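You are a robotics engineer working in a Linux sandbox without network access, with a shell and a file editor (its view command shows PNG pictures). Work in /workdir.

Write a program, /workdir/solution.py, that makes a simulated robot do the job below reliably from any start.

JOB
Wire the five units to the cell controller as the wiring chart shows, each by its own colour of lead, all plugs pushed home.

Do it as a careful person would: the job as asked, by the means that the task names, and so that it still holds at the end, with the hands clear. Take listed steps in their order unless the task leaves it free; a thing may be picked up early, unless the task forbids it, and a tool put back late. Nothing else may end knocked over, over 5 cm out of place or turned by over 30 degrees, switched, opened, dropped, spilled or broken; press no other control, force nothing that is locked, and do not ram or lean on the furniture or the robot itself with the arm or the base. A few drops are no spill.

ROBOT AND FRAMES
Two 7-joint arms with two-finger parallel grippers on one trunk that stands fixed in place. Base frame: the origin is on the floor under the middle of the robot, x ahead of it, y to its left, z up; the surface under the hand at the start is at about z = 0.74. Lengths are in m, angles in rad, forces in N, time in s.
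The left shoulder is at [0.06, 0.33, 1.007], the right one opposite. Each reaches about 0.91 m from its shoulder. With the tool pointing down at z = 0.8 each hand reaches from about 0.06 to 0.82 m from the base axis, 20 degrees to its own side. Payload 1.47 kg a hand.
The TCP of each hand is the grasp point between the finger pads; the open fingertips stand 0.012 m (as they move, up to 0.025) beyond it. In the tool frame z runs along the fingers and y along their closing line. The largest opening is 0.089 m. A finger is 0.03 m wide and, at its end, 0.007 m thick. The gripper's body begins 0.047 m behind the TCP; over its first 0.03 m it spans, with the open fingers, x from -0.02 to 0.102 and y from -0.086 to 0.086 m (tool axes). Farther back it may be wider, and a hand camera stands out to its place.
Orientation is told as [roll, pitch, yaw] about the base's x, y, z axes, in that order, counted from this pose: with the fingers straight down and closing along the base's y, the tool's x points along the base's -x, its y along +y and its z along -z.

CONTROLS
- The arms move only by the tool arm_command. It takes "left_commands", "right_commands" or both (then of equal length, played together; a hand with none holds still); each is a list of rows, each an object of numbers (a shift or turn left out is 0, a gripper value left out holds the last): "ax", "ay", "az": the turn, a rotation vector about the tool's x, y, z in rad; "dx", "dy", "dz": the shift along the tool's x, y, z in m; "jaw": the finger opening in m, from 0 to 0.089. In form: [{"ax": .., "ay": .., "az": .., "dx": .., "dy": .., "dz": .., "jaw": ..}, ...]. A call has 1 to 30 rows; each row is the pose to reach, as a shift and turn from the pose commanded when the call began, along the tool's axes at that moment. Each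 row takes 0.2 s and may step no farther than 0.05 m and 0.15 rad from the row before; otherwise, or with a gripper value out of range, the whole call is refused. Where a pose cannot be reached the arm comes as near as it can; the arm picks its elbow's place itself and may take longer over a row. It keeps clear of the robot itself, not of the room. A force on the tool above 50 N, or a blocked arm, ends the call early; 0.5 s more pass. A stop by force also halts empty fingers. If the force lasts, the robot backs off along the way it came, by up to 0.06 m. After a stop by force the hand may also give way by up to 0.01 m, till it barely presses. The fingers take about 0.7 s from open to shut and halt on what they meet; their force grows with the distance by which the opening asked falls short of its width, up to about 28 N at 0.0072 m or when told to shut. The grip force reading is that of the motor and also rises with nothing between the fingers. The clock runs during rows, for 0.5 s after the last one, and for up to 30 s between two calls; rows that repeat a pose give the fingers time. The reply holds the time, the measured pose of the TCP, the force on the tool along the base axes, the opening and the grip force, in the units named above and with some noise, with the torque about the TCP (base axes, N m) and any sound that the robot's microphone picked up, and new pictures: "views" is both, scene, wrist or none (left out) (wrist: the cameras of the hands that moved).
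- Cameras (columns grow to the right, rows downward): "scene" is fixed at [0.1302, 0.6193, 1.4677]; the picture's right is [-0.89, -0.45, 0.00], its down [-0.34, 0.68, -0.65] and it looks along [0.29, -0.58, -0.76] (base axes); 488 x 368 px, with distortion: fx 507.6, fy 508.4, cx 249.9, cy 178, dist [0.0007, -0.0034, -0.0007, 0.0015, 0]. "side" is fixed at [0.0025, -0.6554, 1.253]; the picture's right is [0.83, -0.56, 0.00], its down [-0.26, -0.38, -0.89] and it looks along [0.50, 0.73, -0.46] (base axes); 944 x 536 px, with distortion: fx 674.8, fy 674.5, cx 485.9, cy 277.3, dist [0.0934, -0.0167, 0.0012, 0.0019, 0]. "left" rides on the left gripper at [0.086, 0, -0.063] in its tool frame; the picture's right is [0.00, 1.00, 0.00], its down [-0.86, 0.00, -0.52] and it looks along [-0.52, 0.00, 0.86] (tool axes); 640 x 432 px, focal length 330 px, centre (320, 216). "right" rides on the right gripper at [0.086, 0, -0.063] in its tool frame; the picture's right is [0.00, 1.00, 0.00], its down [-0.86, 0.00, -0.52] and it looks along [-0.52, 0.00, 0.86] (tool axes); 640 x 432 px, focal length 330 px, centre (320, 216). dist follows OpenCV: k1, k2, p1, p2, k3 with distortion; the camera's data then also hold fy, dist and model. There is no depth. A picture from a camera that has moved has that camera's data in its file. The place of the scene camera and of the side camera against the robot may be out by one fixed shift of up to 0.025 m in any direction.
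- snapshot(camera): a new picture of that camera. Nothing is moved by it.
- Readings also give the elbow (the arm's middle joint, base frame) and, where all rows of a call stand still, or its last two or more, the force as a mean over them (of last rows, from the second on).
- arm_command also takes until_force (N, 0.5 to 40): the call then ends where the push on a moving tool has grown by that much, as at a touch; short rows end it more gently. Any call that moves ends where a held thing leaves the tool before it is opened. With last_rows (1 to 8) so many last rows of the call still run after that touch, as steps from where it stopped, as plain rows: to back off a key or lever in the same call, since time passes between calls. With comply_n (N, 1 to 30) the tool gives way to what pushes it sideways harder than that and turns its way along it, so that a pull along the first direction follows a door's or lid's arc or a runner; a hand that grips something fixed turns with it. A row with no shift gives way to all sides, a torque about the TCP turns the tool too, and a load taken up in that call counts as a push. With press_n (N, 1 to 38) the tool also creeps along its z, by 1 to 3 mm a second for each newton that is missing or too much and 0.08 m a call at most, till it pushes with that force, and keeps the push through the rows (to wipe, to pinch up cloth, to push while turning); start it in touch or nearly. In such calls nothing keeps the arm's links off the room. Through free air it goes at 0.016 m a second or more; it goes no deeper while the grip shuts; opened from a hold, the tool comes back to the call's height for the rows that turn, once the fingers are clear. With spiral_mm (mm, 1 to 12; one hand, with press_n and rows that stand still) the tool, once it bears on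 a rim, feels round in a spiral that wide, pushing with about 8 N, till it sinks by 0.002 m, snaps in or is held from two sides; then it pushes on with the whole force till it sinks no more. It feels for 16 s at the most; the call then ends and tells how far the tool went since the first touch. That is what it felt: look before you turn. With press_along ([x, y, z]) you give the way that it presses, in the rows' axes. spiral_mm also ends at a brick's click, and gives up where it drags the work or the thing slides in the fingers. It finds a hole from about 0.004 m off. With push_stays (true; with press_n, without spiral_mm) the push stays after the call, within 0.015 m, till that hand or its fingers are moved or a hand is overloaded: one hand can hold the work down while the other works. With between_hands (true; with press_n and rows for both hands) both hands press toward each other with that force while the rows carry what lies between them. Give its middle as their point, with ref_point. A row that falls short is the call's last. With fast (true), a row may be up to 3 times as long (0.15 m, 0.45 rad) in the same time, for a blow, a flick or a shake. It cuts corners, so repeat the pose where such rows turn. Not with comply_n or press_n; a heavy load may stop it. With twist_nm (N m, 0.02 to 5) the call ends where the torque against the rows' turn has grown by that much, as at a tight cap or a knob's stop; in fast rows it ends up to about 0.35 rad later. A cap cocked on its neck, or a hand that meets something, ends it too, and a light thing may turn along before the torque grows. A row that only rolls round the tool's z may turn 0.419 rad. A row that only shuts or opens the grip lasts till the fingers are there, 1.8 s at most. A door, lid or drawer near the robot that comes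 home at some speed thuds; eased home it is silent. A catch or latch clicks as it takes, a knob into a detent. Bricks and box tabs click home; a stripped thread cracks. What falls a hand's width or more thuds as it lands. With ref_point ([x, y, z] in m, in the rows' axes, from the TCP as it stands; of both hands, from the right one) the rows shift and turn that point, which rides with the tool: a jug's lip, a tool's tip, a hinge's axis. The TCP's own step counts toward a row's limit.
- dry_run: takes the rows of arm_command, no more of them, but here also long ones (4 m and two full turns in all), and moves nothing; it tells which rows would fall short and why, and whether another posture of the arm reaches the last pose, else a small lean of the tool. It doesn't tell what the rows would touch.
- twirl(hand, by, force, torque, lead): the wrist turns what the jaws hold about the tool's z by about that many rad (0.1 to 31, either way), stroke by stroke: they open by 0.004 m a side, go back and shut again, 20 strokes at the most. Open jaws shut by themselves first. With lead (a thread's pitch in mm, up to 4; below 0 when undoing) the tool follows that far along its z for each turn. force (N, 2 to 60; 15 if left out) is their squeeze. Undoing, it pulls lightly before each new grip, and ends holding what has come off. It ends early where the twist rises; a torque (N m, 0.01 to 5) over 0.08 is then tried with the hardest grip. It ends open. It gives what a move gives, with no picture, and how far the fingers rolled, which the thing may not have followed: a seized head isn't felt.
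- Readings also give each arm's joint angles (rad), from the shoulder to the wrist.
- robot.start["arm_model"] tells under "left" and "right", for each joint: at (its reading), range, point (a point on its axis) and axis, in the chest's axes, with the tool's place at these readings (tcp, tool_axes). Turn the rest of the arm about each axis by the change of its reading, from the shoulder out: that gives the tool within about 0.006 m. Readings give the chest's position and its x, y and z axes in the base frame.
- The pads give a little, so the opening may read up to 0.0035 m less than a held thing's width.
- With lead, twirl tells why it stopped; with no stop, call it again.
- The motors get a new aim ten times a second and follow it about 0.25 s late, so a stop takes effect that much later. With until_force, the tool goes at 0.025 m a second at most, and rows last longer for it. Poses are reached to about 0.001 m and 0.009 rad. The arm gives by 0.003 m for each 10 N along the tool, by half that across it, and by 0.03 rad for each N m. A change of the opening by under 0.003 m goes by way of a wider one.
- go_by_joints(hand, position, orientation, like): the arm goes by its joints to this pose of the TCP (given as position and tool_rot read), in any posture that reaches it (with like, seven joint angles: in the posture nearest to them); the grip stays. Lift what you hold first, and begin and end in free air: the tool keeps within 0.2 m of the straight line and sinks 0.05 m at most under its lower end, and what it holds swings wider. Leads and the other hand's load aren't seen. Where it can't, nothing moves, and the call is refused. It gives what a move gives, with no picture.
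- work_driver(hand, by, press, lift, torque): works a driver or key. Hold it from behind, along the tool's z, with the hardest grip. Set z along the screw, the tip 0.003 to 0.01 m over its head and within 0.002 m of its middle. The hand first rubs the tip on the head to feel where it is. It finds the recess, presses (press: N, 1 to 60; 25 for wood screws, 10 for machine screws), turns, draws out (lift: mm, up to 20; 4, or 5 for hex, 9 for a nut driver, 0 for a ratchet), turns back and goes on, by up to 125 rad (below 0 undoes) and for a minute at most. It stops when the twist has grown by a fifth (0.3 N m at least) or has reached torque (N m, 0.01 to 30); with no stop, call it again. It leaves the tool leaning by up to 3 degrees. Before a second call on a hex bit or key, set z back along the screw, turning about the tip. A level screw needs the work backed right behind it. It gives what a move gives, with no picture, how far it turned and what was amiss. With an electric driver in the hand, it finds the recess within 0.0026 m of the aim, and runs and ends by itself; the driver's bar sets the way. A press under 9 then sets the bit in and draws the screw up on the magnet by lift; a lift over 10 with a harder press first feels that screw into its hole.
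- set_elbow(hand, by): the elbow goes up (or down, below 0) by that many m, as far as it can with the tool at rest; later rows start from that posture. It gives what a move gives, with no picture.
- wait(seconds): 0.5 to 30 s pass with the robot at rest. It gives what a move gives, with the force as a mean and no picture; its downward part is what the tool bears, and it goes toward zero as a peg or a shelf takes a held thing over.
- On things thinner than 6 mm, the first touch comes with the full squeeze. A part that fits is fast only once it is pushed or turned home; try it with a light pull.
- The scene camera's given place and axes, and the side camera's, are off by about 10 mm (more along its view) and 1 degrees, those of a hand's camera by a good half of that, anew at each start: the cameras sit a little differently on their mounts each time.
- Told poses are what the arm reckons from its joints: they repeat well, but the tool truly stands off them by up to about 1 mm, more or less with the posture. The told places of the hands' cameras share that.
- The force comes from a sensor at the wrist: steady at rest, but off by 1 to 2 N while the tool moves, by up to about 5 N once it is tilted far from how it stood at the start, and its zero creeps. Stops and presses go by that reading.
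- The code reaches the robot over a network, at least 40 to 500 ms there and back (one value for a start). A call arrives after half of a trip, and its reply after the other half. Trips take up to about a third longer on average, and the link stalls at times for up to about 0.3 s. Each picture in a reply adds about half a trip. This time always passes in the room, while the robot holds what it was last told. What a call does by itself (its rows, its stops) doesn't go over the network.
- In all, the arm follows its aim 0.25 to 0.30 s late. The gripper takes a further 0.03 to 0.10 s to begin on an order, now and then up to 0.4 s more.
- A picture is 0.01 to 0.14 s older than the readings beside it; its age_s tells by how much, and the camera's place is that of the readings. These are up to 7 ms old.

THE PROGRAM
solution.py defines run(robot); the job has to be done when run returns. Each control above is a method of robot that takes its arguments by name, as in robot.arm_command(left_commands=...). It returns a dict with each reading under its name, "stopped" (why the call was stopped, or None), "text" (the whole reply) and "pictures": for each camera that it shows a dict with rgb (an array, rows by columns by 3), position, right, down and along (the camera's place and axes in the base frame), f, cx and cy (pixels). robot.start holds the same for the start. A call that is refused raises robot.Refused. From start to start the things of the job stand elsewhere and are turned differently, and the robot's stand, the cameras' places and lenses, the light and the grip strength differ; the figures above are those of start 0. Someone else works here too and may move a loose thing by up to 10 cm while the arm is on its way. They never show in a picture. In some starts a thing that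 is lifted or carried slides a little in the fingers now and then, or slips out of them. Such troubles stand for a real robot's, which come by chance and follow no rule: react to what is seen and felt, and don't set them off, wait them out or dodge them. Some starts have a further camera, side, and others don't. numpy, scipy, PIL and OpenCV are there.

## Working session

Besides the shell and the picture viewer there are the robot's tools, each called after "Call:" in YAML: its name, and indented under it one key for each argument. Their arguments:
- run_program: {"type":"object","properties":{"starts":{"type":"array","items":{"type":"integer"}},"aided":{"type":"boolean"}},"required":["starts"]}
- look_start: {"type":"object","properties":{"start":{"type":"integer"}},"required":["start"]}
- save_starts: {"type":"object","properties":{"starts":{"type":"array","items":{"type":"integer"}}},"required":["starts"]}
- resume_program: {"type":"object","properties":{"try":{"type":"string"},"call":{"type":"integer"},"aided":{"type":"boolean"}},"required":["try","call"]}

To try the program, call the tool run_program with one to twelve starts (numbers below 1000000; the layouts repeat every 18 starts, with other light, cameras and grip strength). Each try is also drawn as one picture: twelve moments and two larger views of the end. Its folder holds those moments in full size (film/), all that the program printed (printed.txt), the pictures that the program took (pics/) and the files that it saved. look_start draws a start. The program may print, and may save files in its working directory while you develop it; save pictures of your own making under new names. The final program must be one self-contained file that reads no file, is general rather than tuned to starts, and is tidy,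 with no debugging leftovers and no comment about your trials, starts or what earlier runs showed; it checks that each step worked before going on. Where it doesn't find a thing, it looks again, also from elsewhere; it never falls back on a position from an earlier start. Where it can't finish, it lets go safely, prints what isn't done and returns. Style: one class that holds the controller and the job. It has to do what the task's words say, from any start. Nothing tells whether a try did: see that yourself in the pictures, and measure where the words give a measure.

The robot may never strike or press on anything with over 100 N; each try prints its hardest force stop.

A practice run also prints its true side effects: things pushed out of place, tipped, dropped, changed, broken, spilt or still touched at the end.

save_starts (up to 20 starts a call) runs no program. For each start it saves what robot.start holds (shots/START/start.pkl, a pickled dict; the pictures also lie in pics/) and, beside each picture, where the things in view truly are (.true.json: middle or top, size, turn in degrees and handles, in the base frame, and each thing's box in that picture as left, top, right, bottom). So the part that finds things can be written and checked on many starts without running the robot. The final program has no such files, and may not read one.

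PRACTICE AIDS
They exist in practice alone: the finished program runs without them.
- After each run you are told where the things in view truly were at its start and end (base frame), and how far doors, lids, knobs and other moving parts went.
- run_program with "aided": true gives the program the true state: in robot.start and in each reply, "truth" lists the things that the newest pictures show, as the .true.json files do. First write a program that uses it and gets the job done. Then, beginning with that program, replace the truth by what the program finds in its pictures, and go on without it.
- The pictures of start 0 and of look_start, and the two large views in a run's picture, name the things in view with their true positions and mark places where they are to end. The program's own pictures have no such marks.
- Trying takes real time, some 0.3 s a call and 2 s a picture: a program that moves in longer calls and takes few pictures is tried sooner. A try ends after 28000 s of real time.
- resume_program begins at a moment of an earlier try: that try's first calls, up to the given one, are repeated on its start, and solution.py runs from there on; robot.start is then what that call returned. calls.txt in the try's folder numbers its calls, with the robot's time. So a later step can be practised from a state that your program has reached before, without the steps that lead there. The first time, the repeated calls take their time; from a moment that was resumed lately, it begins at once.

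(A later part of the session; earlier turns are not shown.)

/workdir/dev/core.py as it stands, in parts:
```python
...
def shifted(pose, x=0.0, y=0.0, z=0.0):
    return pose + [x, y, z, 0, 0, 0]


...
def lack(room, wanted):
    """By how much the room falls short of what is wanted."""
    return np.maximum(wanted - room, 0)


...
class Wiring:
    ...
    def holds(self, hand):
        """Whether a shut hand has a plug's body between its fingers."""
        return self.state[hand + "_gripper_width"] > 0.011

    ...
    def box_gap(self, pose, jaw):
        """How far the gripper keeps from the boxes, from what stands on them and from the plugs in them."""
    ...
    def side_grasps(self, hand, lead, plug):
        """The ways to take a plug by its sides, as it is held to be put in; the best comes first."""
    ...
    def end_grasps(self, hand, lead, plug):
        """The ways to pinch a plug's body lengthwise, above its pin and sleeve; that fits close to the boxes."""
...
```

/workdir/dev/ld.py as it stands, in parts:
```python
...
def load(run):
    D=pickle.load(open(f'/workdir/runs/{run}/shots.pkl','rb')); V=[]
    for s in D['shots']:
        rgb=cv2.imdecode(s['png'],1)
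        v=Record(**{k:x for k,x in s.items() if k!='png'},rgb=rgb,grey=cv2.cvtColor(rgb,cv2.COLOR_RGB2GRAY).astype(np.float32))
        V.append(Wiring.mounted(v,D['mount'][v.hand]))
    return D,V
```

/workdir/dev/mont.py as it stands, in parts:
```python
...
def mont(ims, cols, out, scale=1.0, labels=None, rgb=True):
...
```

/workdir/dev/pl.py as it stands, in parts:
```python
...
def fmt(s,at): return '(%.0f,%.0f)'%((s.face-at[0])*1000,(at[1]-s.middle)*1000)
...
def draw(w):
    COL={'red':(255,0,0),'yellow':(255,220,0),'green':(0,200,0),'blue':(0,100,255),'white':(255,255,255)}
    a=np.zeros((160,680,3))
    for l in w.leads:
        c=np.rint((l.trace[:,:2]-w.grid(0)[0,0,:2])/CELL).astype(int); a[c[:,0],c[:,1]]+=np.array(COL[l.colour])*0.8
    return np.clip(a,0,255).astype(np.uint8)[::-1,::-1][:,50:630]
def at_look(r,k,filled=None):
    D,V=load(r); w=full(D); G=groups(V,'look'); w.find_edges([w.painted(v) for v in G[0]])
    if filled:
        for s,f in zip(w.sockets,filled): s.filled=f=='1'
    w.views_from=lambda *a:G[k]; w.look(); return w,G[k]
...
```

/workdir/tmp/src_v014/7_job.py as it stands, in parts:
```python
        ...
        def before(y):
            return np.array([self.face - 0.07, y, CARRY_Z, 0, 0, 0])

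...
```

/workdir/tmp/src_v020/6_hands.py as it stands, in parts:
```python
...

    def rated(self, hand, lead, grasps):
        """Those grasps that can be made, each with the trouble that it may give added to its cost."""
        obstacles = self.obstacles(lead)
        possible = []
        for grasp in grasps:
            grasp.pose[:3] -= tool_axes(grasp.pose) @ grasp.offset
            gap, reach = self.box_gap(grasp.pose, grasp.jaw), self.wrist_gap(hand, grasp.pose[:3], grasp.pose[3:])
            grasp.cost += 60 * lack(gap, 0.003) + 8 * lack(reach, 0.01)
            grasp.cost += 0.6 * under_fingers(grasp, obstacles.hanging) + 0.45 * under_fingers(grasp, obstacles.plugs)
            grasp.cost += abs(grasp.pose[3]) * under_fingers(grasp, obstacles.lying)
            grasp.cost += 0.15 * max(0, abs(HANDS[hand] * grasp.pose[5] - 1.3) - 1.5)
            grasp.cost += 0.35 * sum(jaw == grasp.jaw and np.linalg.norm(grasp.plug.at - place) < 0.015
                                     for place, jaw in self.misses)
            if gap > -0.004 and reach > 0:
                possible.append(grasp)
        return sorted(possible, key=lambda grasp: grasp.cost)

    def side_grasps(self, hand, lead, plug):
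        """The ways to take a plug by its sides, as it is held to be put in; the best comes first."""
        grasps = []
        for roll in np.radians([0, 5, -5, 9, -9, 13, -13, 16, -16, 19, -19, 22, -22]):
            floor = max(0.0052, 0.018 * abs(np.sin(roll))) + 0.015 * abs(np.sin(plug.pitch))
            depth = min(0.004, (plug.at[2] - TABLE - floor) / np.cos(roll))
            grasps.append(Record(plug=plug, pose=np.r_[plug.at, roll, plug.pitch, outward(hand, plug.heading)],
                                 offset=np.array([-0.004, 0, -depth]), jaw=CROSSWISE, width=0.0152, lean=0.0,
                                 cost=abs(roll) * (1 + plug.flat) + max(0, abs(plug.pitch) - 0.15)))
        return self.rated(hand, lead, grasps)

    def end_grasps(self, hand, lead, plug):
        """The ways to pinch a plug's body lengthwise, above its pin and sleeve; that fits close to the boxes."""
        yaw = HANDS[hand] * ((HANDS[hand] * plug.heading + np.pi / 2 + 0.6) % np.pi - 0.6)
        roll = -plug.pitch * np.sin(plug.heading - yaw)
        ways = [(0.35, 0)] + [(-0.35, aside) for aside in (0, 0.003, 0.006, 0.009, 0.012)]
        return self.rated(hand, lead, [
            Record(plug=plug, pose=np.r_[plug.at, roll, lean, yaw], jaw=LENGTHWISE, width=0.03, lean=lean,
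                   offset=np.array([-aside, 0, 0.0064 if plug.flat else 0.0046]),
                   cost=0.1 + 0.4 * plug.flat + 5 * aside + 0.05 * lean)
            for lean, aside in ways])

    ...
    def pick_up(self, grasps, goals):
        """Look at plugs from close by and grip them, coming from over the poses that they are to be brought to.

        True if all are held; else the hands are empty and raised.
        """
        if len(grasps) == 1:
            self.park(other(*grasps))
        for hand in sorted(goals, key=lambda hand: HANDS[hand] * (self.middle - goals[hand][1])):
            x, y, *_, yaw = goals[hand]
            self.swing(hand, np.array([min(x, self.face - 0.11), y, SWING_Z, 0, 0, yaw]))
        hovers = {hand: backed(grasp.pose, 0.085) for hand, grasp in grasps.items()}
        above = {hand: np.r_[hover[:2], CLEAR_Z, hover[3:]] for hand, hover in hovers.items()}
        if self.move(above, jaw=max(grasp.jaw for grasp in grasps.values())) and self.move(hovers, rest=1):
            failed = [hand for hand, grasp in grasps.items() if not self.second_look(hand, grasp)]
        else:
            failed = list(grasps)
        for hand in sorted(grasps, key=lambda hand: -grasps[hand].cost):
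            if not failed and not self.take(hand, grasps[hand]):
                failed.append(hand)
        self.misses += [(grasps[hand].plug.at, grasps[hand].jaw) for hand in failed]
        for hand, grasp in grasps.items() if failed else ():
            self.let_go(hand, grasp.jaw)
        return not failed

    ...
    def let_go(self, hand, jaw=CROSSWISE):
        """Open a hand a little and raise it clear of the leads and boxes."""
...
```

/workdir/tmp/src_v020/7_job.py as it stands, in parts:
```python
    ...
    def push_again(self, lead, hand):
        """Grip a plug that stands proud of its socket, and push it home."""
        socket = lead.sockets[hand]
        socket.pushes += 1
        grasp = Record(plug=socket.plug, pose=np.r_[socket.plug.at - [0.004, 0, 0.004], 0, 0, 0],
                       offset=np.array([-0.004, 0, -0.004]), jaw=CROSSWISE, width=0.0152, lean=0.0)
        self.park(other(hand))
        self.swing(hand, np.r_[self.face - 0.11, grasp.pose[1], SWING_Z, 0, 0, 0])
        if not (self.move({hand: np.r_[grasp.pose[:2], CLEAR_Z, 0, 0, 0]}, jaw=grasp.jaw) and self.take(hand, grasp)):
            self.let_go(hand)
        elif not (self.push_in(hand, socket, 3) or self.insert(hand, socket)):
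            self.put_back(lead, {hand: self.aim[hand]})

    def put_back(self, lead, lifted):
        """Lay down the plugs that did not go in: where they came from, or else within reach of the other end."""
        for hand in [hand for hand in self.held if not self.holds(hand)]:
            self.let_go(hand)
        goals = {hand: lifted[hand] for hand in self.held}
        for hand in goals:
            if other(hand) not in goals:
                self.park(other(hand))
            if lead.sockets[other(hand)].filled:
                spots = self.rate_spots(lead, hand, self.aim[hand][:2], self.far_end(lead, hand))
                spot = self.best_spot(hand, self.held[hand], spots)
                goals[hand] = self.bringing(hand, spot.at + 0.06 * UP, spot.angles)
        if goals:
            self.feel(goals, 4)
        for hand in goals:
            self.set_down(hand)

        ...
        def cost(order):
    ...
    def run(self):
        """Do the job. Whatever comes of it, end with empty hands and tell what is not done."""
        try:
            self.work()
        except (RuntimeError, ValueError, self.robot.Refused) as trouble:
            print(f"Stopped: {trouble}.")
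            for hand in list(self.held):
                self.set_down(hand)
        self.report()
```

```bash
cd /workdir; awk '/^== /{t=substr($2,2)+0} t>=131 && t<281' runs/022_start3023/log.txt | grep -E '^==|TAKE|SECOND|until_force|TRUTH' | sed -E 's/ J[^ ]*//; s/stopped in row.*/STOP/; /TRUTH/{s/ [^wg]\([^)]*\)//g}' | cut -c1-150 | head -32; awk '/^== /{t=substr($2,2)+0} t>=319 && t<666' runs/022_start52018/log.txt | grep -E '^==|TRUTH|BLOCK' | sed -E '/TRUTH/{s/ [^y]\([^)]*\)//g}' | cut -c1-130
```

```text
== t131 shift white left end roll -0 lean -0.35 cost 0.14 w(17,223,7 h67 p0) to >(80,280,7 h-6 p0) 0.16
  SECOND left [2.3, 0.8, 0.0]
   #84 t148.0 l(0.4823 0.2517 0.7630|0.00 -0.35 -0.41)F[0.1, 0.1, 0.0] w0.0400 {'until_force': 6}  
   #86 t150.3 l(0.4827 0.2509 0.7588|0.00 -0.35 -0.42)F[-0.7, 0.5, 0.2] w0.0400 {'until_force': 3.5} STOP
   #87 t151.3 l(0.4828 0.2511 0.7584|0.00 -0.35 -0.41)F[0.2, 0.2, -0.3] w0.0400 {'until_force': 3.5} STOP
  TAKE left False 0.04 [-0.006, 0.0, 0.0046]
  TRUTH g(47,323,7 h91 p0) g(14,-105,7 h-86 p0) w(17,224,7 h67 p0) w(132,-187,7 h-101 p0)
== t163 shift white left end roll -0 lean -0.35 cost 0.49 w(16,223,7 h67 p0) to >(75,280,7 h-7 p0) 0.16
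  SECOND left [1.1, 0.9, 0.0]
   #106 t179.6 l(0.4815 0.2510 0.7630|0.00 -0.35 -0.41)F[0.1, 0.1, 0.2] w0.0396 {'until_force': 6}  
   #108 t181.7 l(0.4832 0.2513 0.7631|0.00 -0.35 -0.41)F[-0.8, 0.2, 0.4] w0.0396 {'until_force': 3.5} STOP
  TAKE left False 0.0396 [-0.006, 0.0, 0.0046]
  TRUTH g(47,323,7 h91 p0) g(14,-105,7 h-86 p0) w(17,224,7 h67 p0) w(132,-187,7 h-101 p0)
== t192 shift white right side roll 0 lean 0.00 cost 0.60 w(132,-187,7 h-101 p0) to >(240,-570,7 h-106 p0) 0.41
  SECOND right [-0.8, -0.9, 0.0]
   #127 t210.3 r(0.3709 -0.1598 0.7598|-0.00 -0.00 -1.76)F[-0.2, 0.2, -0.1] w0.0216 {'until_force': 6}  
   #129 t212.7 r(0.3729 -0.1601 0.7540|-0.00 -0.00 -1.76)F[-0.2, -0.2, 2.4] w0.0216 {'until_force': 3.5} STOP
   #130 t213.7 r(0.3733 -0.1602 0.7545|0.00 -0.00 -1.76)F[-0.3, 0.6, 2.2] w0.0216 {'until_force': 3.5} STOP
  TAKE right False 0.0216 [-0.004, 0.0, -0.0023]
  TRUTH g(47,323,7 h91 p0) g(14,-105,7 h-86 p0) w(17,224,8 h67 p0) w(129,-188,7 h-97 p0)
== t226 shift white right end roll 0 lean 0.35 cost 0.72 w(130,-188,7 h-97 p0) to >(230,-560,7 h-15 p0) 0.38
  SECOND right [-0.1, 0.6, 0.0]
   #149 t244.5 r(0.3792 -0.1648 0.7660|0.00 0.35 -0.12)F[0.2, 0.0, 0.2] w0.0400 {'until_force': 6}  
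   #151 t246.9 r(0.3768 -0.1642 0.7521|0.00 0.35 -0.12)F[0.5, 0.2, 0.3] w0.0400 {'until_force': 3.5}  
  TAKE right True 0.0299 [0.0, 0.0, 0.0044]
   #153 t249.7 r(0.3840 -0.1648 0.7732|0.00 0.35 -0.12)F[0.6, 0.2, -0.3] w0.0299 {'until_force': 4}  
   #154 t265.8 r(0.2746 -0.5365 0.7714|0.00 0.34 -0.27)F[-0.2, 0.2, -0.2] w0.0299 {'until_force': 3}  
   #155 t266.8 r(0.2749 -0.5360 0.7640|0.00 0.34 -0.26)F[0.5, 0.6, -0.2] w0.0299 {'until_force': 4}  
   #156 t268.3 r(0.2745 -0.5363 0.7535|0.00 0.34 -0.27)F[0.0, 0.5, 0.2] w0.0299 {'until_force': 2.5} STOP
   #157 t269.4 r(0.2755 -0.5359 0.7535|0.00 0.35 -0.27)F[-0.2, 0.7, 1.1] w0.0299 {'until_force': 2.5} STOP
  TRUTH g(55,217,7 h81 p0) g(108,-208,7 h-83 p0) w(97,-150,9 h62 p-8) w(230,-558,7 h-105 p0)
== t319 wire green left side roll 0 lean 0.00 cost 0.00 g(148,371,7 h85 p0) right side roll 0 lean 0.00 cost 0.00 g(185,-57,7 h-95
  TRUTH y(224,134,7 h120 p0) y(183,-274,7 h-109 p0)
== t413 shift yellow right side roll 0 lean 0.00 cost 0.00 y(181,-275,7 h-108 p0) to >(205,-460,7 h-88 p0) 0.27
  TRUTH y(177,-23,9 h109 p-1) y(205,-448,7 h-98 p0)
== t464 shift yellow right side roll 0 lean 0.00 cost 0.00 y(203,-449,7 h-98 p0) to >(205,-500,7 h-93 p0) 0.30
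  TRUTH y(176,-55,9 h114 p-1) y(203,-477,7 h-100 p0)
== t510 shift yellow right side roll 0 lean 0.00 cost 0.00 y(200,-478,7 h-99 p0) to >(205,-500,7 h-94 p0) 0.29
  TRUTH y(175,-57,9 h113 p-1) y(203,-479,7 h-99 p0)
== t553 shift yellow right end roll -0 lean -0.35 cost 0.16 y(175,-58,7 h114 p0) to >(175,420,7 h-1 p0) 0.55
  BLOCKED ['right'] 3 [True]
  TRUTH y(176,330,7 h95 p0) y(188,-96,7 h-108 p0)
== t618 shift yellow left side roll 0 lean 0.00 cost 0.00 y(179,329,7 h96 p0) to >(175,490,7 h89 p0) 0.13
  TRUTH y(172,464,7 h93 p0) y(137,35,9 h-82 p-4)
```

```bash
cd /workdir/dev; python3 - <<'EOF'
from pl import *
ims=[]
w,G=at_look('022_start3023',1,'0000001010'); ims.append(draw(w))
D,V=load('022_start3023'); A=[v for v in V if v.tag=='above']
crop=[cv2.resize(v.rgb[20:340,:580][::-1,::-1],(580,320))[80:240] for v in (A[2],A[4])]
w,G=at_look('022_start52018',5,'0001011111'); ims.append(draw(w))
mont(ims+crop,2,'/workdir/tmp/a.png',1.0)
EOF
```

```text
(no output)
```

View /workdir/tmp/a.png

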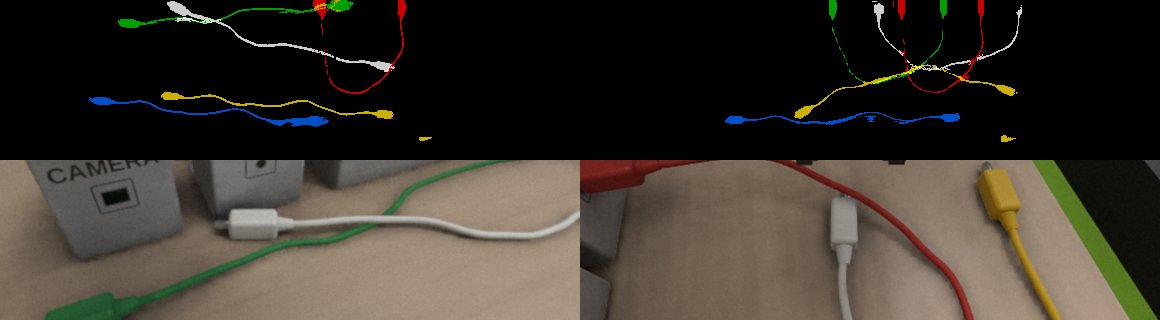

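```bash
cd /workdir/dev; python3 - <<'EOF'
from pl import *
w,G=at_look('022_start3023',1,'0000001010')
lead=[l for l in w.leads if l.colour=='white'][0]; plug=lead.loose[0]
print(fmt(w,plug.at),[round((w.face-s.at[0])*1000,1) for s in w.sockets[:3]],[round((s.at[1]-w.middle)*1000,1) for s in w.sockets[:3]])
for g in w.end_grasps('left',lead,plug)+w.side_grasps('left',lead,plug)[:3]:
    print(g.jaw,g.lean,g.offset,round(g.cost,3),'gap %.1f'%(1000*w.box_gap(g.pose,g.jaw)),'shifted %.1f'%(1000*w.box_gap(shifted(g.pose,0.0023,0.0008),g.jaw)))
EOF
cd ..; grep -h -A12 -E '^== .* end roll' runs/01[89]_*/log.txt runs/022_*/log.txt | grep -E 'TAKE' | awk '{print $3,$5}' | sort | uniq -c
```

```text
(17,223) [np.float64(-1.7), np.float64(-0.7), np.float64(-0.3)] [np.float64(298.0), np.float64(212.5), np.float64(119.6)]
0.04 -0.35 [-0.006   0.      0.0046] 0.143 gap 3.1 shifted 2.9
0.04 -0.35 [-0.009   0.      0.0046] 0.158 gap 4.2 shifted 4.5
0.04 -0.35 [-0.012   0.      0.0046] 0.173 gap 5.4 shifted 4.8
0.04 -0.35 [-0.003   0.      0.0046] 0.192 gap 1.9 shifted 0.3
0.04 -0.35 [0.     0.     0.0046] 0.293 gap 0.0 shifted -2.3
      3 False [-0.006,
      1 False [0.0,
      2 True [-0.003,
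      4 True [-0.006,
      4 True [-0.009,
      4 True [-0.012,
     23 True [0.0,
```

```bash
cd /workdir; python3 - <<'EOF'
def sub(p,pairs):
    s=open(p).read()
    for a,b in pairs:
        assert s.count(a)==1,(p,a,s.count(a))
        s=s.replace(a,b)
    open(p,'w').write(s)
sub('src/6_hands.py',[
('''    def rated(self, hand, lead, grasps):
        """Those grasps that can be made, each with the trouble that it may give added to its cost."""
''','''    def rated(self, hand, lead, room, grasps):
        """Those grasps that can be made, each with the trouble that it may give added to its cost.

        They should keep that much room from the boxes, and more where one has failed before.
        """
'''),
('''            grasp.cost += 60 * lack(gap, 0.003) + 8 * lack(reach, 0.01)
''','''            misses = sum(jaw == grasp.jaw and np.linalg.norm(grasp.plug.at - place) < 0.015
                         for place, jaw in self.misses)
            grasp.cost += 60 * lack(gap, room + 0.002 * misses) + 8 * lack(reach, 0.01) + 0.35 * misses
'''),
('''            grasp.cost += 0.35 * sum(jaw == grasp.jaw and np.linalg.norm(grasp.plug.at - place) < 0.015
                                     for place, jaw in self.misses)
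''',''),
("self.rated(hand, lead, grasps)","self.rated(hand, lead, 0.003, grasps)"),
("self.rated(hand, lead, [","self.rated(hand, lead, 0.0045, ["),
('''        self.misses += [(grasps[hand].plug.at, grasps[hand].jaw) for hand in failed]
''','''        for hand in failed:
            print(f"The {hand} hand could not take a {grasps[hand].plug.colour} plug.")
            self.misses.append((grasps[hand].plug.at, grasps[hand].jaw))
'''),
])
sub('src/7_job.py',[
('''        for hand in [hand for hand in self.held if not self.holds(hand)]:
            self.let_go(hand)
''','''        for hand in list(self.held):
            print(f"A {lead.colour} plug {'is laid down again' if self.holds(hand) else 'slipped from the fingers'}.")
            if not self.holds(hand):
                self.let_go(hand)
'''),
('''        socket.pushes += 1
''','''        socket.pushes += 1
        print(f"A {lead.colour} plug is pushed again.")
'''),
])
EOF
./build.sh; python3 dev/lint.py | grep -v nodoc; cd dev; python3 pl.py 022_start3023:1:0000001010 018_start1999 018_start2009 018_start2011 018_start2013 018_start2014 019_start2026 019_start2028:1 | cut -c1-130; cp -r ../src ../tmp/src_v023
```

```text
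1231 ../solution.py
[]
022_start3023:1:0000001010 4.4 0.2 ['wg'] shift white left end r-0 l-0.35 c0.17 (17,223) to (80,280) y-0.11 c0.16 ['b(203,374)', '
018_start1999 4.7 0.1 [] shift white right end r0 l-0.35 c0.13 (13,-251) to (65,-270) y-0.04 c0.25 ['b(212,259)', 'b(220,-170)', '
018_start2009 5.1 0.1 ['rw', 'yb'] shift red left end r-0 l-0.35 c0.09 (31,144) to (65,140) y-0.17 c0.05 ['b(198,356)', 'b(225,-74
018_start2011 4.6 0.1 ['wr'] shift red left end r-0 l-0.35 c0.08 (24,125) to (80,130) y0.08 c0.30 ['b(233,234)', 'b(229,-195)', 'g
018_start2013 4.7 0.1 ['wr', 'yg'] shift white left end r-0 l-0.35 c0.08 (48,156) to (65,150) y-0.11 c0.03 ['b(216,217)', 'b(223,-
018_start2014 6.1 0.2 ['yg'] shift white right end r0 l-0.35 c0.08 (39,-250) to (65,-250) y0.01 c0.04 ['b(240,268)', 'b(236,-161)'
019_start2026 5.4 0.1 ['gr', 'yb'] shift red right end r0 l-0.35 c0.08 (18,-177) to (70,-160) y-0.12 c0.56 ['b(163,354)', 'b(202,-
019_start2028:1 5.4 0.0 ['gr', 'gw', 'gy', 'rw', 'wy'] wire red left side r0 l0.00 c0.00 (90,138) right side r0 l0.00 c0.00 (109,-
```

Call:
run_program:
  starts: [7019,7003,7006,7008,7010,7011,7012,7013,7014,7016,7017,7018]

```text
start 7019: the program ran to its end; ended at 626 s after 330 calls; force stops 0; side effects: none; picture: runs/023_start7019/film.png
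truly, at the start (base frame, m): blue lead middle [0.281, 0.184, 0.743]; blue plug middle [0.302, 0.399, 0.747], turned -5.0 degrees; blue plug middle [0.263, -0.032, 0.747], turned 176.0 degrees; yellow lead middle [0.295, 0.047, 0.743]; yellow plug middle [0.312, 0.261, 0.747], turned -3.0 degrees; yellow plug middle [0.275, -0.167, 0.747], turned 175.0 degrees; green lead middle [0.475, 0.132, 0.743]; green plug middle [0.458, 0.346, 0.747], turned 1.0 degrees; green plug middle [0.491, -0.082, 0.747], turned -176.0 degrees; red lead middle [0.387, 0.122, 0.743]; red plug middle [0.376, 0.336, 0.747], turned 3.0 degrees; red plug middle [0.398, -0.093, 0.747], turned -178.0 degrees; white lead middle [0.418, 0.045, 0.744]; white plug middle [0.488, 0.247, 0.748], turned -22.0 degrees; white plug middle [0.373, -0.165, 0.747], turned 171.0 degrees; wiring chart middle [0.784, -0.047, 0.873], turned -91.0 degrees
truly, at the end (base frame, m): blue lead middle [0.383, 0.234, 0.763]; blue plug middle [0.491, 0.32, 0.781], turned -90.0 degrees; blue plug middle [0.491, 0.142, 0.781], turned -90.0 degrees; yellow lead middle [0.384, 0.145, 0.762]; yellow plug middle [0.489, 0.235, 0.781], turned -90.0 degrees; yellow plug middle [0.489, 0.05, 0.781], turned -90.0 degrees; green lead middle [0.388, -0.013, 0.764]; green plug middle [0.489, 0.096, 0.781], turned -90.0 degrees; green plug middle [0.49, -0.125, 0.78], turned -90.0 degrees; red lead middle [0.381, -0.118, 0.76]; red plug middle [0.489, -0.042, 0.78], turned -90.0 degrees; red plug middle [0.489, -0.2, 0.78], turned -90.0 degrees; white lead middle [0.401, -0.136, 0.766]; white plug middle [0.489, 0.004, 0.78], turned -90.0 degrees; white plug middle [0.49, -0.275, 0.78], turned -90.0 degrees
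The left hand could not take a green plug.
All leads are wired as the chart shows.

start 7003: the program ran to its end; ended at 557 s after 336 calls; force stops 0; side effects: none; picture: runs/023_start7003/film.png
truly, at the start (base frame, m): blue lead middle [0.238, 0.017, 0.743]; blue plug middle [0.242, 0.234, 0.747], turned -1.0 degrees; blue plug middle [0.234, -0.199, 0.747], turned 179.0 degrees; yellow lead middle [0.263, -0.052, 0.743]; yellow plug middle [0.271, 0.163, 0.747], turned -2.0 degrees; yellow plug middle [0.254, -0.266, 0.747], turned 178.0 degrees; green lead middle [0.34, 0.125, 0.743]; green plug middle [0.361, 0.339, 0.747], turned -6.0 degrees; green plug middle [0.318, -0.088, 0.747], turned 174.0 degrees; red lead middle [0.361, -0.041, 0.743]; red plug middle [0.365, 0.173, 0.747], turned -1.0 degrees; red plug middle [0.358, -0.256, 0.747], turned 179.0 degrees; white lead middle [0.423, -0.064, 0.743]; white plug middle [0.404, 0.15, 0.747], turned 5.0 degrees; white plug middle [0.441, -0.278, 0.747], turned -175.0 degrees; wiring chart middle [0.707, -0.018, 0.873], turned -82.0 degrees
truly, at the end (base frame, m): blue lead middle [0.333, 0.183, 0.762]; blue plug middle [0.441, 0.27, 0.78], turned -90.0 degrees; blue plug middle [0.441, 0.092, 0.78], turned -90.0 degrees; yellow lead middle [0.334, 0.095, 0.762]; yellow plug middle [0.439, 0.185, 0.781], turned -90.0 degrees; yellow plug middle [0.439, 0.0, 0.781], turned -90.0 degrees; green lead middle [0.338, -0.063, 0.765]; green plug middle [0.439, 0.046, 0.781], turned -90.0 degrees; green plug middle [0.439, -0.175, 0.781], turned -90.0 degrees; red lead middle [0.335, -0.171, 0.76]; red plug middle [0.44, -0.092, 0.781], turned -90.0 degrees; red plug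 middle [0.44, -0.25, 0.781], turned -90.0 degrees; white lead middle [0.351, -0.186, 0.765]; white plug middle [0.44, -0.046, 0.78], turned -89.0 degrees; white plug middle [0.44, -0.324, 0.78], turned -91.0 degrees
All leads are wired as the chart shows.

start 7006: the program ran to its end; ended at 735 s after 392 calls; force stops 0; side effects: none; picture: runs/023_start7006/film.png
truly, at the start (base frame, m): blue lead middle [0.324, -0.003, 0.743]; blue plug middle [0.331, 0.214, 0.747], turned -2.0 degrees; blue plug middle [0.317, -0.219, 0.747], turned 178.0 degrees; yellow lead middle [0.364, -0.012, 0.743]; yellow plug middle [0.368, 0.203, 0.747], turned -1.0 degrees; yellow plug middle [0.36, -0.226, 0.747], turned 179.0 degrees; green lead middle [0.53, 0.087, 0.743]; green plug middle [0.522, 0.302, 0.747], turned 2.0 degrees; green plug middle [0.539, -0.127, 0.747], turned -178.0 degrees; red lead middle [0.486, -0.132, 0.743]; red plug middle [0.419, 0.072, 0.747], turned 23.0 degrees; red plug middle [0.53, -0.342, 0.747], turned -170.0 degrees; white lead middle [0.488, -0.018, 0.743]; white plug middle [0.439, 0.191, 0.747], turned 14.0 degrees; white plug middle [0.542, -0.226, 0.747], turned -166.0 degrees; wiring chart middle [0.822, 0.072, 0.873], turned -86.0 degrees
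truly, at the end (base frame, m): blue lead middle [0.433, 0.133, 0.762]; blue plug middle [0.541, 0.22, 0.78], turned -90.0 degrees; blue plug middle [0.541, 0.042, 0.78], turned -90.0 degrees; yellow lead middle [0.434, 0.045, 0.762]; yellow plug middle [0.54, 0.135, 0.78], turned -90.0 degrees; yellow plug middle [0.54, -0.05, 0.78], turned -90.0 degrees; green lead middle [0.437, -0.113, 0.766]; green plug middle [0.539, -0.004, 0.781], turned -90.0 degrees; green plug middle [0.54, -0.225, 0.78], turned -90.0 degrees; red lead middle [0.435, -0.217, 0.76]; red plug middle [0.54, -0.142, 0.78], turned -90.0 degrees; red plug middle [0.54, -0.3, 0.78], turned -90.0 degrees; white lead middle [0.451, -0.236, 0.764]; white plug middle [0.54, -0.096, 0.78], turned -89.0 degrees; white plug middle [0.54, -0.374, 0.78], turned -92.0 degrees
All leads are wired as the chart shows.

start 7008: the program ran to its end; ended at 657 s after 367 calls; force stops 0; side effects: none; picture: runs/023_start7008/film.png
truly, at the start (base frame, m): blue lead middle [0.228, 0.077, 0.743]; blue plug middle [0.229, 0.294, 0.747], turned 0.0 degrees; blue plug middle [0.228, -0.139, 0.747], turned 180.0 degrees; yellow lead middle [0.261, -0.057, 0.743]; yellow plug middle [0.297, 0.155, 0.747], turned -10.0 degrees; yellow plug middle [0.226, -0.269, 0.747], turned 170.0 degrees; green lead middle [0.398, 0.082, 0.743]; green plug middle [0.37, 0.292, 0.747], turned -2.0 degrees; green plug middle [0.425, -0.128, 0.747], turned 177.0 degrees; red lead middle [0.382, -0.001, 0.744]; red plug middle [0.436, 0.207, 0.747], turned -13.0 degrees; red plug middle [0.34, -0.211, 0.747], turned 173.0 degrees; white lead middle [0.395, -0.011, 0.745]; white plug middle [0.398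, 0.204, 0.747], turned -1.0 degrees; white plug middle [0.398, -0.225, 0.747], turned -180.0 degrees; wiring chart middle [0.706, -0.065, 0.873], turned -100.0 degrees
truly, at the end (base frame, m): blue lead middle [0.333, 0.183, 0.763]; blue plug middle [0.441, 0.27, 0.781], turned -90.0 degrees; blue plug middle [0.441, 0.092, 0.78], turned -90.0 degrees; yellow lead middle [0.334, 0.095, 0.762]; yellow plug middle [0.439, 0.185, 0.781], turned -90.0 degrees; yellow plug middle [0.439, 0.0, 0.781], turned -90.0 degrees; green lead middle [0.339, -0.061, 0.762]; green plug middle [0.44, 0.046, 0.78], turned -90.0 degrees; green plug middle [0.44, -0.175, 0.78], turned -90.0 degrees; red lead middle [0.331, -0.168, 0.76]; red plug middle [0.44, -0.092, 0.78], turned -90.0 degrees; red plug middle [0.44, -0.25, 0.78], turned -90.0 degrees; white lead middle [0.353, -0.186, 0.761]; white plug middle [0.439, -0.046, 0.781], turned -90.0 degrees; white plug middle [0.44, -0.325, 0.78], turned -90.0 degrees
All leads are wired as the chart shows.

start 7010: the program ran to its end; ended at 619 s after 361 calls; force stops 0; side effects: none; picture: runs/023_start7010/film.png
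truly, at the start (base frame, m): blue lead middle [0.232, 0.096, 0.743]; blue plug middle [0.249, 0.312, 0.747], turned -4.0 degrees; blue plug middle [0.216, -0.12, 0.747], turned 176.0 degrees; yellow lead middle [0.346, 0.084, 0.745]; yellow plug middle [0.395, 0.293, 0.747], turned -13.0 degrees; yellow plug middle [0.283, -0.12, 0.747], turned 159.0 degrees; green lead middle [0.313, -0.01, 0.743]; green plug middle [0.32, 0.202, 0.747], turned -8.0 degrees; green plug middle [0.302, -0.222, 0.747], turned 169.0 degrees; red lead middle [0.425, -0.148, 0.743]; red plug middle [0.439, 0.066, 0.747], turned -4.0 degrees; red plug middle [0.41, -0.362, 0.747], turned 176.0 degrees; white lead middle [0.391, -0.033, 0.743]; white plug middle [0.39, 0.182, 0.747], turned 1.0 degrees; white plug middle [0.393, -0.248, 0.747], turned -179.0 degrees; wiring chart middle [0.706, 0.025, 0.873], turned -87.0 degrees
truly, at the end (base frame, m): blue lead middle [0.333, 0.183, 0.762]; blue plug middle [0.441, 0.27, 0.78], turned -90.0 degrees; blue plug middle [0.441, 0.092, 0.781], turned -90.0 degrees; yellow lead middle [0.335, 0.095, 0.761]; yellow plug middle [0.439, 0.185, 0.781], turned -90.0 degrees; yellow plug middle [0.44, 0.0, 0.78], turned -90.0 degrees; green lead middle [0.338, -0.062, 0.765]; green plug middle [0.44, 0.046, 0.78], turned -90.0 degrees; green plug middle [0.44, -0.175, 0.78], turned -90.0 degrees; red lead middle [0.336, -0.168, 0.761]; red plug middle [0.439, -0.092, 0.781], turned -90.0 degrees; red plug middle [0.439, -0.25, 0.781], turned -90.0 degrees; white lead middle [0.35, -0.186, 0.765]; white plug middle [0.439, -0.046, 0.78], turned -89.0 degrees; white plug middle [0.439, -0.324, 0.78], turned -92.0 degrees
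All leads are wired as the chart shows.

start 7011: the program ran to its end; ended at 541 s after 313 calls; force stops 0; side effects: none; picture: runs/023_start7011/film.png
truly, at the start (base frame, m): blue lead middle [0.27, 0.124, 0.743]; blue plug middle [0.305, 0.337, 0.747], turned -9.0 degrees; blue plug middle [0.236, -0.089, 0.747], turned 175.0 degrees; yellow lead middle [0.245, -0.083, 0.745]; yellow plug middle [0.212, 0.127, 0.747], turned 20.0 degrees; yellow plug middle [0.238, -0.297, 0.747], turned 176.0 degrees; green lead middle [0.417, -0.065, 0.743]; green plug middle [0.436, 0.149, 0.747], turned -4.0 degrees; green plug middle [0.397, -0.279, 0.747], turned 179.0 degrees; red lead middle [0.355, 0.061, 0.743]; red plug middle [0.363, 0.276, 0.747], turned -2.0 degrees; red plug middle [0.347, -0.153, 0.747], turned 178.0 degrees; white lead middle [0.404, -0.122, 0.745]; white plug middle [0.384, 0.09, 0.747], turned -2.0 degrees; white plug middle [0.445, -0.333, 0.747], turned -169.0 degrees; wiring chart middle [0.706, 0.019, 0.873], turned -83.0 degrees
truly, at the end (base frame, m): blue lead middle [0.333, 0.184, 0.762]; blue plug middle [0.441, 0.27, 0.78], turned -90.0 degrees; blue plug middle [0.441, 0.092, 0.781], turned -90.0 degrees; yellow lead middle [0.334, 0.096, 0.762]; yellow plug middle [0.439, 0.185, 0.781], turned -90.0 degrees; yellow plug middle [0.439, 0.0, 0.781], turned -90.0 degrees; green lead middle [0.339, -0.062, 0.76]; green plug middle [0.439, 0.046, 0.781], turned -90.0 degrees; green plug middle [0.44, -0.175, 0.78], turned -90.0 degrees; red lead middle [0.335, -0.17, 0.761]; red plug middle [0.439, -0.092, 0.781], turned -90.0 degrees; red plug middle [0.44, -0.25, 0.78], turned -90.0 degrees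; white lead middle [0.35, -0.185, 0.765]; white plug middle [0.44, -0.046, 0.78], turned -89.0 degrees; white plug middle [0.44, -0.324, 0.78], turned -92.0 degrees
All leads are wired as the chart shows.

start 7012: the program ran to its end; ended at 685 s after 393 calls; force stops 0; side effects: none; picture: runs/023_start7012/film.png
truly, at the start (base frame, m): blue lead middle [0.372, 0.113, 0.743]; blue plug middle [0.392, 0.329, 0.747], turned -5.0 degrees; blue plug middle [0.352, -0.103, 0.747], turned 175.0 degrees; yellow lead middle [0.41, -0.129, 0.743]; yellow plug middle [0.366, 0.082, 0.747], turned 12.0 degrees; yellow plug middle [0.453, -0.339, 0.747], turned -168.0 degrees; green lead middle [0.506, 0.116, 0.744]; green plug middle [0.495, 0.331, 0.747], turned 3.0 degrees; green plug middle [0.514, -0.098, 0.75], turned -179.0 degrees; red lead middle [0.534, 0.01, 0.743]; red plug middle [0.532, 0.226, 0.747], turned 0.0 degrees; red plug middle [0.535, -0.205, 0.747], turned 179.0 degrees; white lead middle [0.499, -0.07, 0.743]; white plug middle [0.478, 0.144, 0.747], turned 5.0 degrees; white plug middle [0.519, -0.284, 0.747], turned -175.0 degrees
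truly, at the end (base frame, m): blue lead middle [0.433, 0.183, 0.762]; blue plug middle [0.541, 0.27, 0.78], turned -90.0 degrees; blue plug middle [0.541, 0.092, 0.78], turned -90.0 degrees; yellow lead middle [0.434, 0.096, 0.76]; yellow plug middle [0.54, 0.185, 0.78], turned -90.0 degrees; yellow plug middle [0.54, 0.0, 0.78], turned -90.0 degrees; green lead middle [0.439, -0.063, 0.76]; green plug middle [0.54, 0.046, 0.78], turned -90.0 degrees; green plug middle [0.54, -0.175, 0.781], turned -90.0 degrees; red lead middle [0.431, -0.166, 0.761]; red plug middle [0.54, -0.092, 0.78], turned -90.0 degrees; red plug middle [0.539, -0.25, 0.781], turned -90.0 degrees; white lead middle [0.452, -0.186, 0.763]; white plug middle [0.54, -0.046, 0.78], turned -90.0 degrees; white plug middle [0.54, -0.325, 0.781], turned -90.0 degrees
All leads are wired as the chart shows.

start 7013: the program ran to its end; ended at 669 s after 361 calls; force stops 0; side effects: none; picture: runs/023_start7013/film.png
truly, at the start (base frame, m): blue lead middle [0.296, 0.165, 0.743]; blue plug middle [0.307, 0.381, 0.747], turned 3.0 degrees; blue plug middle [0.28, -0.052, 0.747], turned 177.0 degrees; yellow lead middle [0.315, 0.083, 0.743]; yellow plug middle [0.292, 0.297, 0.747], turned 7.0 degrees; yellow plug middle [0.331, -0.131, 0.747], turned -176.0 degrees; green lead middle [0.361, 0.085, 0.743]; green plug middle [0.353, 0.3, 0.747], turned 2.0 degrees; green plug middle [0.369, -0.129, 0.747], turned -178.0 degrees; red lead middle [0.421, -0.041, 0.743]; red plug middle [0.474, 0.167, 0.747], turned -14.0 degrees; red plug middle [0.368, -0.249, 0.747], turned 166.0 degrees; white lead middle [0.483, 0.053, 0.743]; white plug middle [0.495, 0.267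, 0.747], turned -3.0 degrees; white plug middle [0.472, -0.162, 0.747], turned 177.0 degrees
truly, at the end (base frame, m): blue lead middle [0.383, 0.234, 0.762]; blue plug middle [0.491, 0.32, 0.781], turned -90.0 degrees; blue plug middle [0.491, 0.142, 0.781], turned -90.0 degrees; yellow lead middle [0.384, 0.145, 0.762]; yellow plug middle [0.489, 0.235, 0.781], turned -91.0 degrees; yellow plug middle [0.489, 0.05, 0.781], turned -90.0 degrees; green lead middle [0.388, -0.013, 0.766]; green plug middle [0.489, 0.096, 0.781], turned -90.0 degrees; green plug middle [0.489, -0.125, 0.781], turned -90.0 degrees; red lead middle [0.381, -0.119, 0.761]; red plug middle [0.489, -0.042, 0.78], turned -90.0 degrees; red plug middle [0.49, -0.2, 0.78], turned -90.0 degrees; white lead middle [0.401, -0.136, 0.768]; white plug middle [0.489, 0.004, 0.78], turned -90.0 degrees; white plug middle [0.489, -0.275, 0.781], turned -90.0 degrees
All leads are wired as the chart shows.

start 7014: the program ran to its end; ended at 1430 s after 877 calls; force stops 0; side effects: none; picture: runs/023_start7014/film.png
truly, at the start (base frame, m): blue lead middle [0.212, 0.087, 0.743]; blue plug middle [0.214, 0.303, 0.747], turned -1.0 degrees; blue plug middle [0.21, -0.13, 0.747], turned 179.0 degrees; yellow lead middle [0.405, 0.081, 0.743]; yellow plug middle [0.371, 0.293, 0.747], turned 13.0 degrees; yellow plug middle [0.44, -0.131, 0.747], turned -169.0 degrees; green lead middle [0.358, -0.004, 0.747]; green plug middle [0.44, 0.194, 0.747], turned -23.0 degrees; green plug middle [0.312, -0.211, 0.747], turned 177.0 degrees; red lead middle [0.351, -0.102, 0.743]; red plug middle [0.365, 0.11, 0.747], turned -9.0 degrees; red plug middle [0.345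, -0.316, 0.747], turned 176.0 degrees; white lead middle [0.391, -0.012, 0.744]; white plug middle [0.409, 0.2, 0.748], turned -17.0 degrees; white plug middle [0.395, -0.226, 0.747], turned 177.0 degrees; wiring chart middle [0.694, 0.028, 0.873], turned -93.0 degrees
truly, at the end (base frame, m): blue lead middle [0.333, 0.184, 0.761]; blue plug middle [0.441, 0.27, 0.781], turned -90.0 degrees; blue plug middle [0.441, 0.092, 0.78], turned -90.0 degrees; yellow lead middle [0.333, 0.084, 0.76]; yellow plug middle [0.44, 0.185, 0.78], turned -90.0 degrees; yellow plug middle [0.439, 0.0, 0.78], turned -90.0 degrees; green lead middle [0.339, -0.062, 0.76]; green plug middle [0.439, 0.046, 0.78], turned -90.0 degrees; green plug middle [0.439, -0.175, 0.78], turned -91.0 degrees; red lead middle [0.331, -0.167, 0.762]; red plug middle [0.439, -0.092, 0.781], turned -90.0 degrees; red plug middle [0.439, -0.25, 0.781], turned -90.0 degrees; white lead middle [0.348, -0.179, 0.762]; white plug middle [0.439, -0.047, 0.78], turned -88.0 degrees; white plug middle [0.436, -0.324, 0.78], turned -92.0 degrees
A red plug is laid down again.
A red plug is laid down again.
A red plug is laid down again.
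A red plug is laid down again.
A red plug is laid down again.
A red plug is laid down again.
A white plug is pushed again.
A white plug is pushed again.
A white plug is pushed again.
A red plug is laid down again.
A red plug is laid down again.
A red plug is laid down again.
A red plug is laid down again.
A red plug is laid down again.
A red plug is laid down again.
The left hand could not take a red plug.
Not done: a white plug may not be home.

start 7016: the program ran to its end; ended at 698 s after 386 calls; force stops 0; side effects: none; picture: runs/023_start7016/film.png
truly, at the start (base frame, m): blue lead middle [0.244, -0.087, 0.745]; blue plug middle [0.262, 0.128, 0.748], turned -5.0 degrees; blue plug middle [0.232, -0.303, 0.747], turned 177.0 degrees; yellow lead middle [0.254, 0.046, 0.743]; yellow plug middle [0.248, 0.26, 0.747], turned 2.0 degrees; yellow plug middle [0.261, -0.168, 0.747], turned -179.0 degrees; green lead middle [0.323, 0.099, 0.743]; green plug middle [0.333, 0.311, 0.747], turned -14.0 degrees; green plug middle [0.333, -0.115, 0.747], turned 178.0 degrees; red lead middle [0.44, -0.115, 0.743]; red plug middle [0.447, 0.1, 0.747], turned -2.0 degrees; red plug middle [0.433, -0.329, 0.747], turned 178.0 degrees; white lead middle [0.385, 0.017, 0.743]; white plug middle [0.359, 0.23, 0.747], turned 3.0 degrees; white plug middle [0.421, -0.195, 0.747], turned -170.0 degrees; wiring chart middle [0.69, 0.092, 0.873], turned -86.0 degrees
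truly, at the end (base frame, m): blue lead middle [0.333, 0.184, 0.761]; blue plug middle [0.441, 0.27, 0.78], turned -90.0 degrees; blue plug middle [0.441, 0.092, 0.78], turned -90.0 degrees; yellow lead middle [0.334, 0.095, 0.763]; yellow plug middle [0.439, 0.185, 0.781], turned -90.0 degrees; yellow plug middle [0.44, 0.0, 0.781], turned -90.0 degrees; green lead middle [0.338, -0.063, 0.763]; green plug middle [0.44, 0.046, 0.78], turned -90.0 degrees; green plug middle [0.44, -0.175, 0.78], turned -90.0 degrees; red lead middle [0.336, -0.184, 0.76]; red plug middle [0.439, -0.092, 0.781], turned -91.0 degrees; red plug middle [0.44, -0.25, 0.78], turned -90.0 degrees; white lead middle [0.351, -0.185, 0.767]; white plug middle [0.439, -0.045, 0.78], turned -91.0 degrees; white plug middle [0.44, -0.325, 0.78], turned -90.0 degrees
All leads are wired as the chart shows.

start 7017: the program ran to its end; ended at 744 s after 388 calls; force stops 0; side effects: none; picture: runs/023_start7017/film.png
truly, at the start (base frame, m): blue lead middle [0.236, 0.075, 0.743]; blue plug middle [0.24, 0.291, 0.747], turned -1.0 degrees; blue plug middle [0.231, -0.141, 0.747], turned 179.0 degrees; yellow lead middle [0.29, 0.036, 0.743]; yellow plug middle [0.296, 0.251, 0.747], turned -1.0 degrees; yellow plug middle [0.286, -0.179, 0.747], turned 178.0 degrees; green lead middle [0.325, 0.203, 0.743]; green plug middle [0.331, 0.417, 0.747], turned -3.0 degrees; green plug middle [0.342, -0.011, 0.747], turned -170.0 degrees; red lead middle [0.425, 0.181, 0.743]; red plug middle [0.435, 0.396, 0.747], turned -3.0 degrees; red plug middle [0.414, -0.033, 0.747], turned 177.0 degrees; white lead middle [0.374, 0.016, 0.743]; white plug middle [0.407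, 0.228, 0.747], turned -9.0 degrees; white plug middle [0.341, -0.196, 0.747], turned 171.0 degrees
truly, at the end (base frame, m): blue lead middle [0.333, 0.283, 0.762]; blue plug middle [0.441, 0.37, 0.78], turned -90.0 degrees; blue plug middle [0.441, 0.192, 0.78], turned -90.0 degrees; yellow lead middle [0.334, 0.196, 0.761]; yellow plug middle [0.439, 0.285, 0.781], turned -90.0 degrees; yellow plug middle [0.439, 0.1, 0.781], turned -90.0 degrees; green lead middle [0.338, 0.036, 0.765]; green plug middle [0.44, 0.146, 0.78], turned -90.0 degrees; green plug middle [0.439, -0.075, 0.781], turned -89.0 degrees; red lead middle [0.336, -0.075, 0.761]; red plug middle [0.439, 0.008, 0.78], turned -91.0 degrees; red plug middle [0.439, -0.15, 0.781], turned -90.0 degrees; white lead middle [0.35, -0.086, 0.765]; white plug middle [0.439, 0.054, 0.78], turned -89.0 degrees; white plug middle [0.44, -0.224, 0.78], turned -91.0 degrees
All leads are wired as the chart shows.

start 7018: the program ran to its end; ended at 813 s after 492 calls; force stops 0; side effects: none; picture: runs/023_start7018/film.png
truly, at the start (base frame, m): blue lead middle [0.217, 0.026, 0.743]; blue plug middle [0.216, 0.243, 0.747], turned 0.0 degrees; blue plug middle [0.218, -0.19, 0.747], turned -180.0 degrees; yellow lead middle [0.28, -0.088, 0.745]; yellow plug middle [0.238, 0.121, 0.747], turned 15.0 degrees; yellow plug middle [0.271, -0.297, 0.747], turned 163.0 degrees; green lead middle [0.283, 0.02, 0.743]; green plug middle [0.307, 0.233, 0.747], turned -6.0 degrees; green plug middle [0.251, -0.191, 0.747], turned 173.0 degrees; red lead middle [0.364, -0.133, 0.743]; red plug middle [0.367, 0.082, 0.747], turned -1.0 degrees; red plug middle [0.361,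 -0.348, 0.747], turned 179.0 degrees; white lead middle [0.4, -0.063, 0.743]; white plug middle [0.386, 0.151, 0.747], turned 4.0 degrees; white plug middle [0.414, -0.277, 0.747], turned -176.0 degrees; wiring chart middle [0.714, -0.01, 0.873], turned -77.0 degrees
truly, at the end (base frame, m): blue lead middle [0.333, 0.183, 0.762]; blue plug middle [0.441, 0.27, 0.78], turned -90.0 degrees; blue plug middle [0.441, 0.092, 0.781], turned -90.0 degrees; yellow lead middle [0.334, 0.096, 0.762]; yellow plug middle [0.439, 0.185, 0.781], turned -91.0 degrees; yellow plug middle [0.439, 0.0, 0.781], turned -90.0 degrees; green lead middle [0.338, -0.062, 0.763]; green plug middle [0.439, 0.046, 0.78], turned -89.0 degrees; green plug middle [0.439, -0.174, 0.78], turned -91.0 degrees; red lead middle [0.333, -0.162, 0.76]; red plug middle [0.439, -0.092, 0.78], turned -90.0 degrees; red plug middle [0.44, -0.25, 0.78], turned -91.0 degrees; white lead middle [0.351, -0.185, 0.763]; white plug middle [0.439, -0.046, 0.78], turned -89.0 degrees; white plug middle [0.44, -0.325, 0.78], turned -90.0 degrees
All leads are wired as the chart shows.
```

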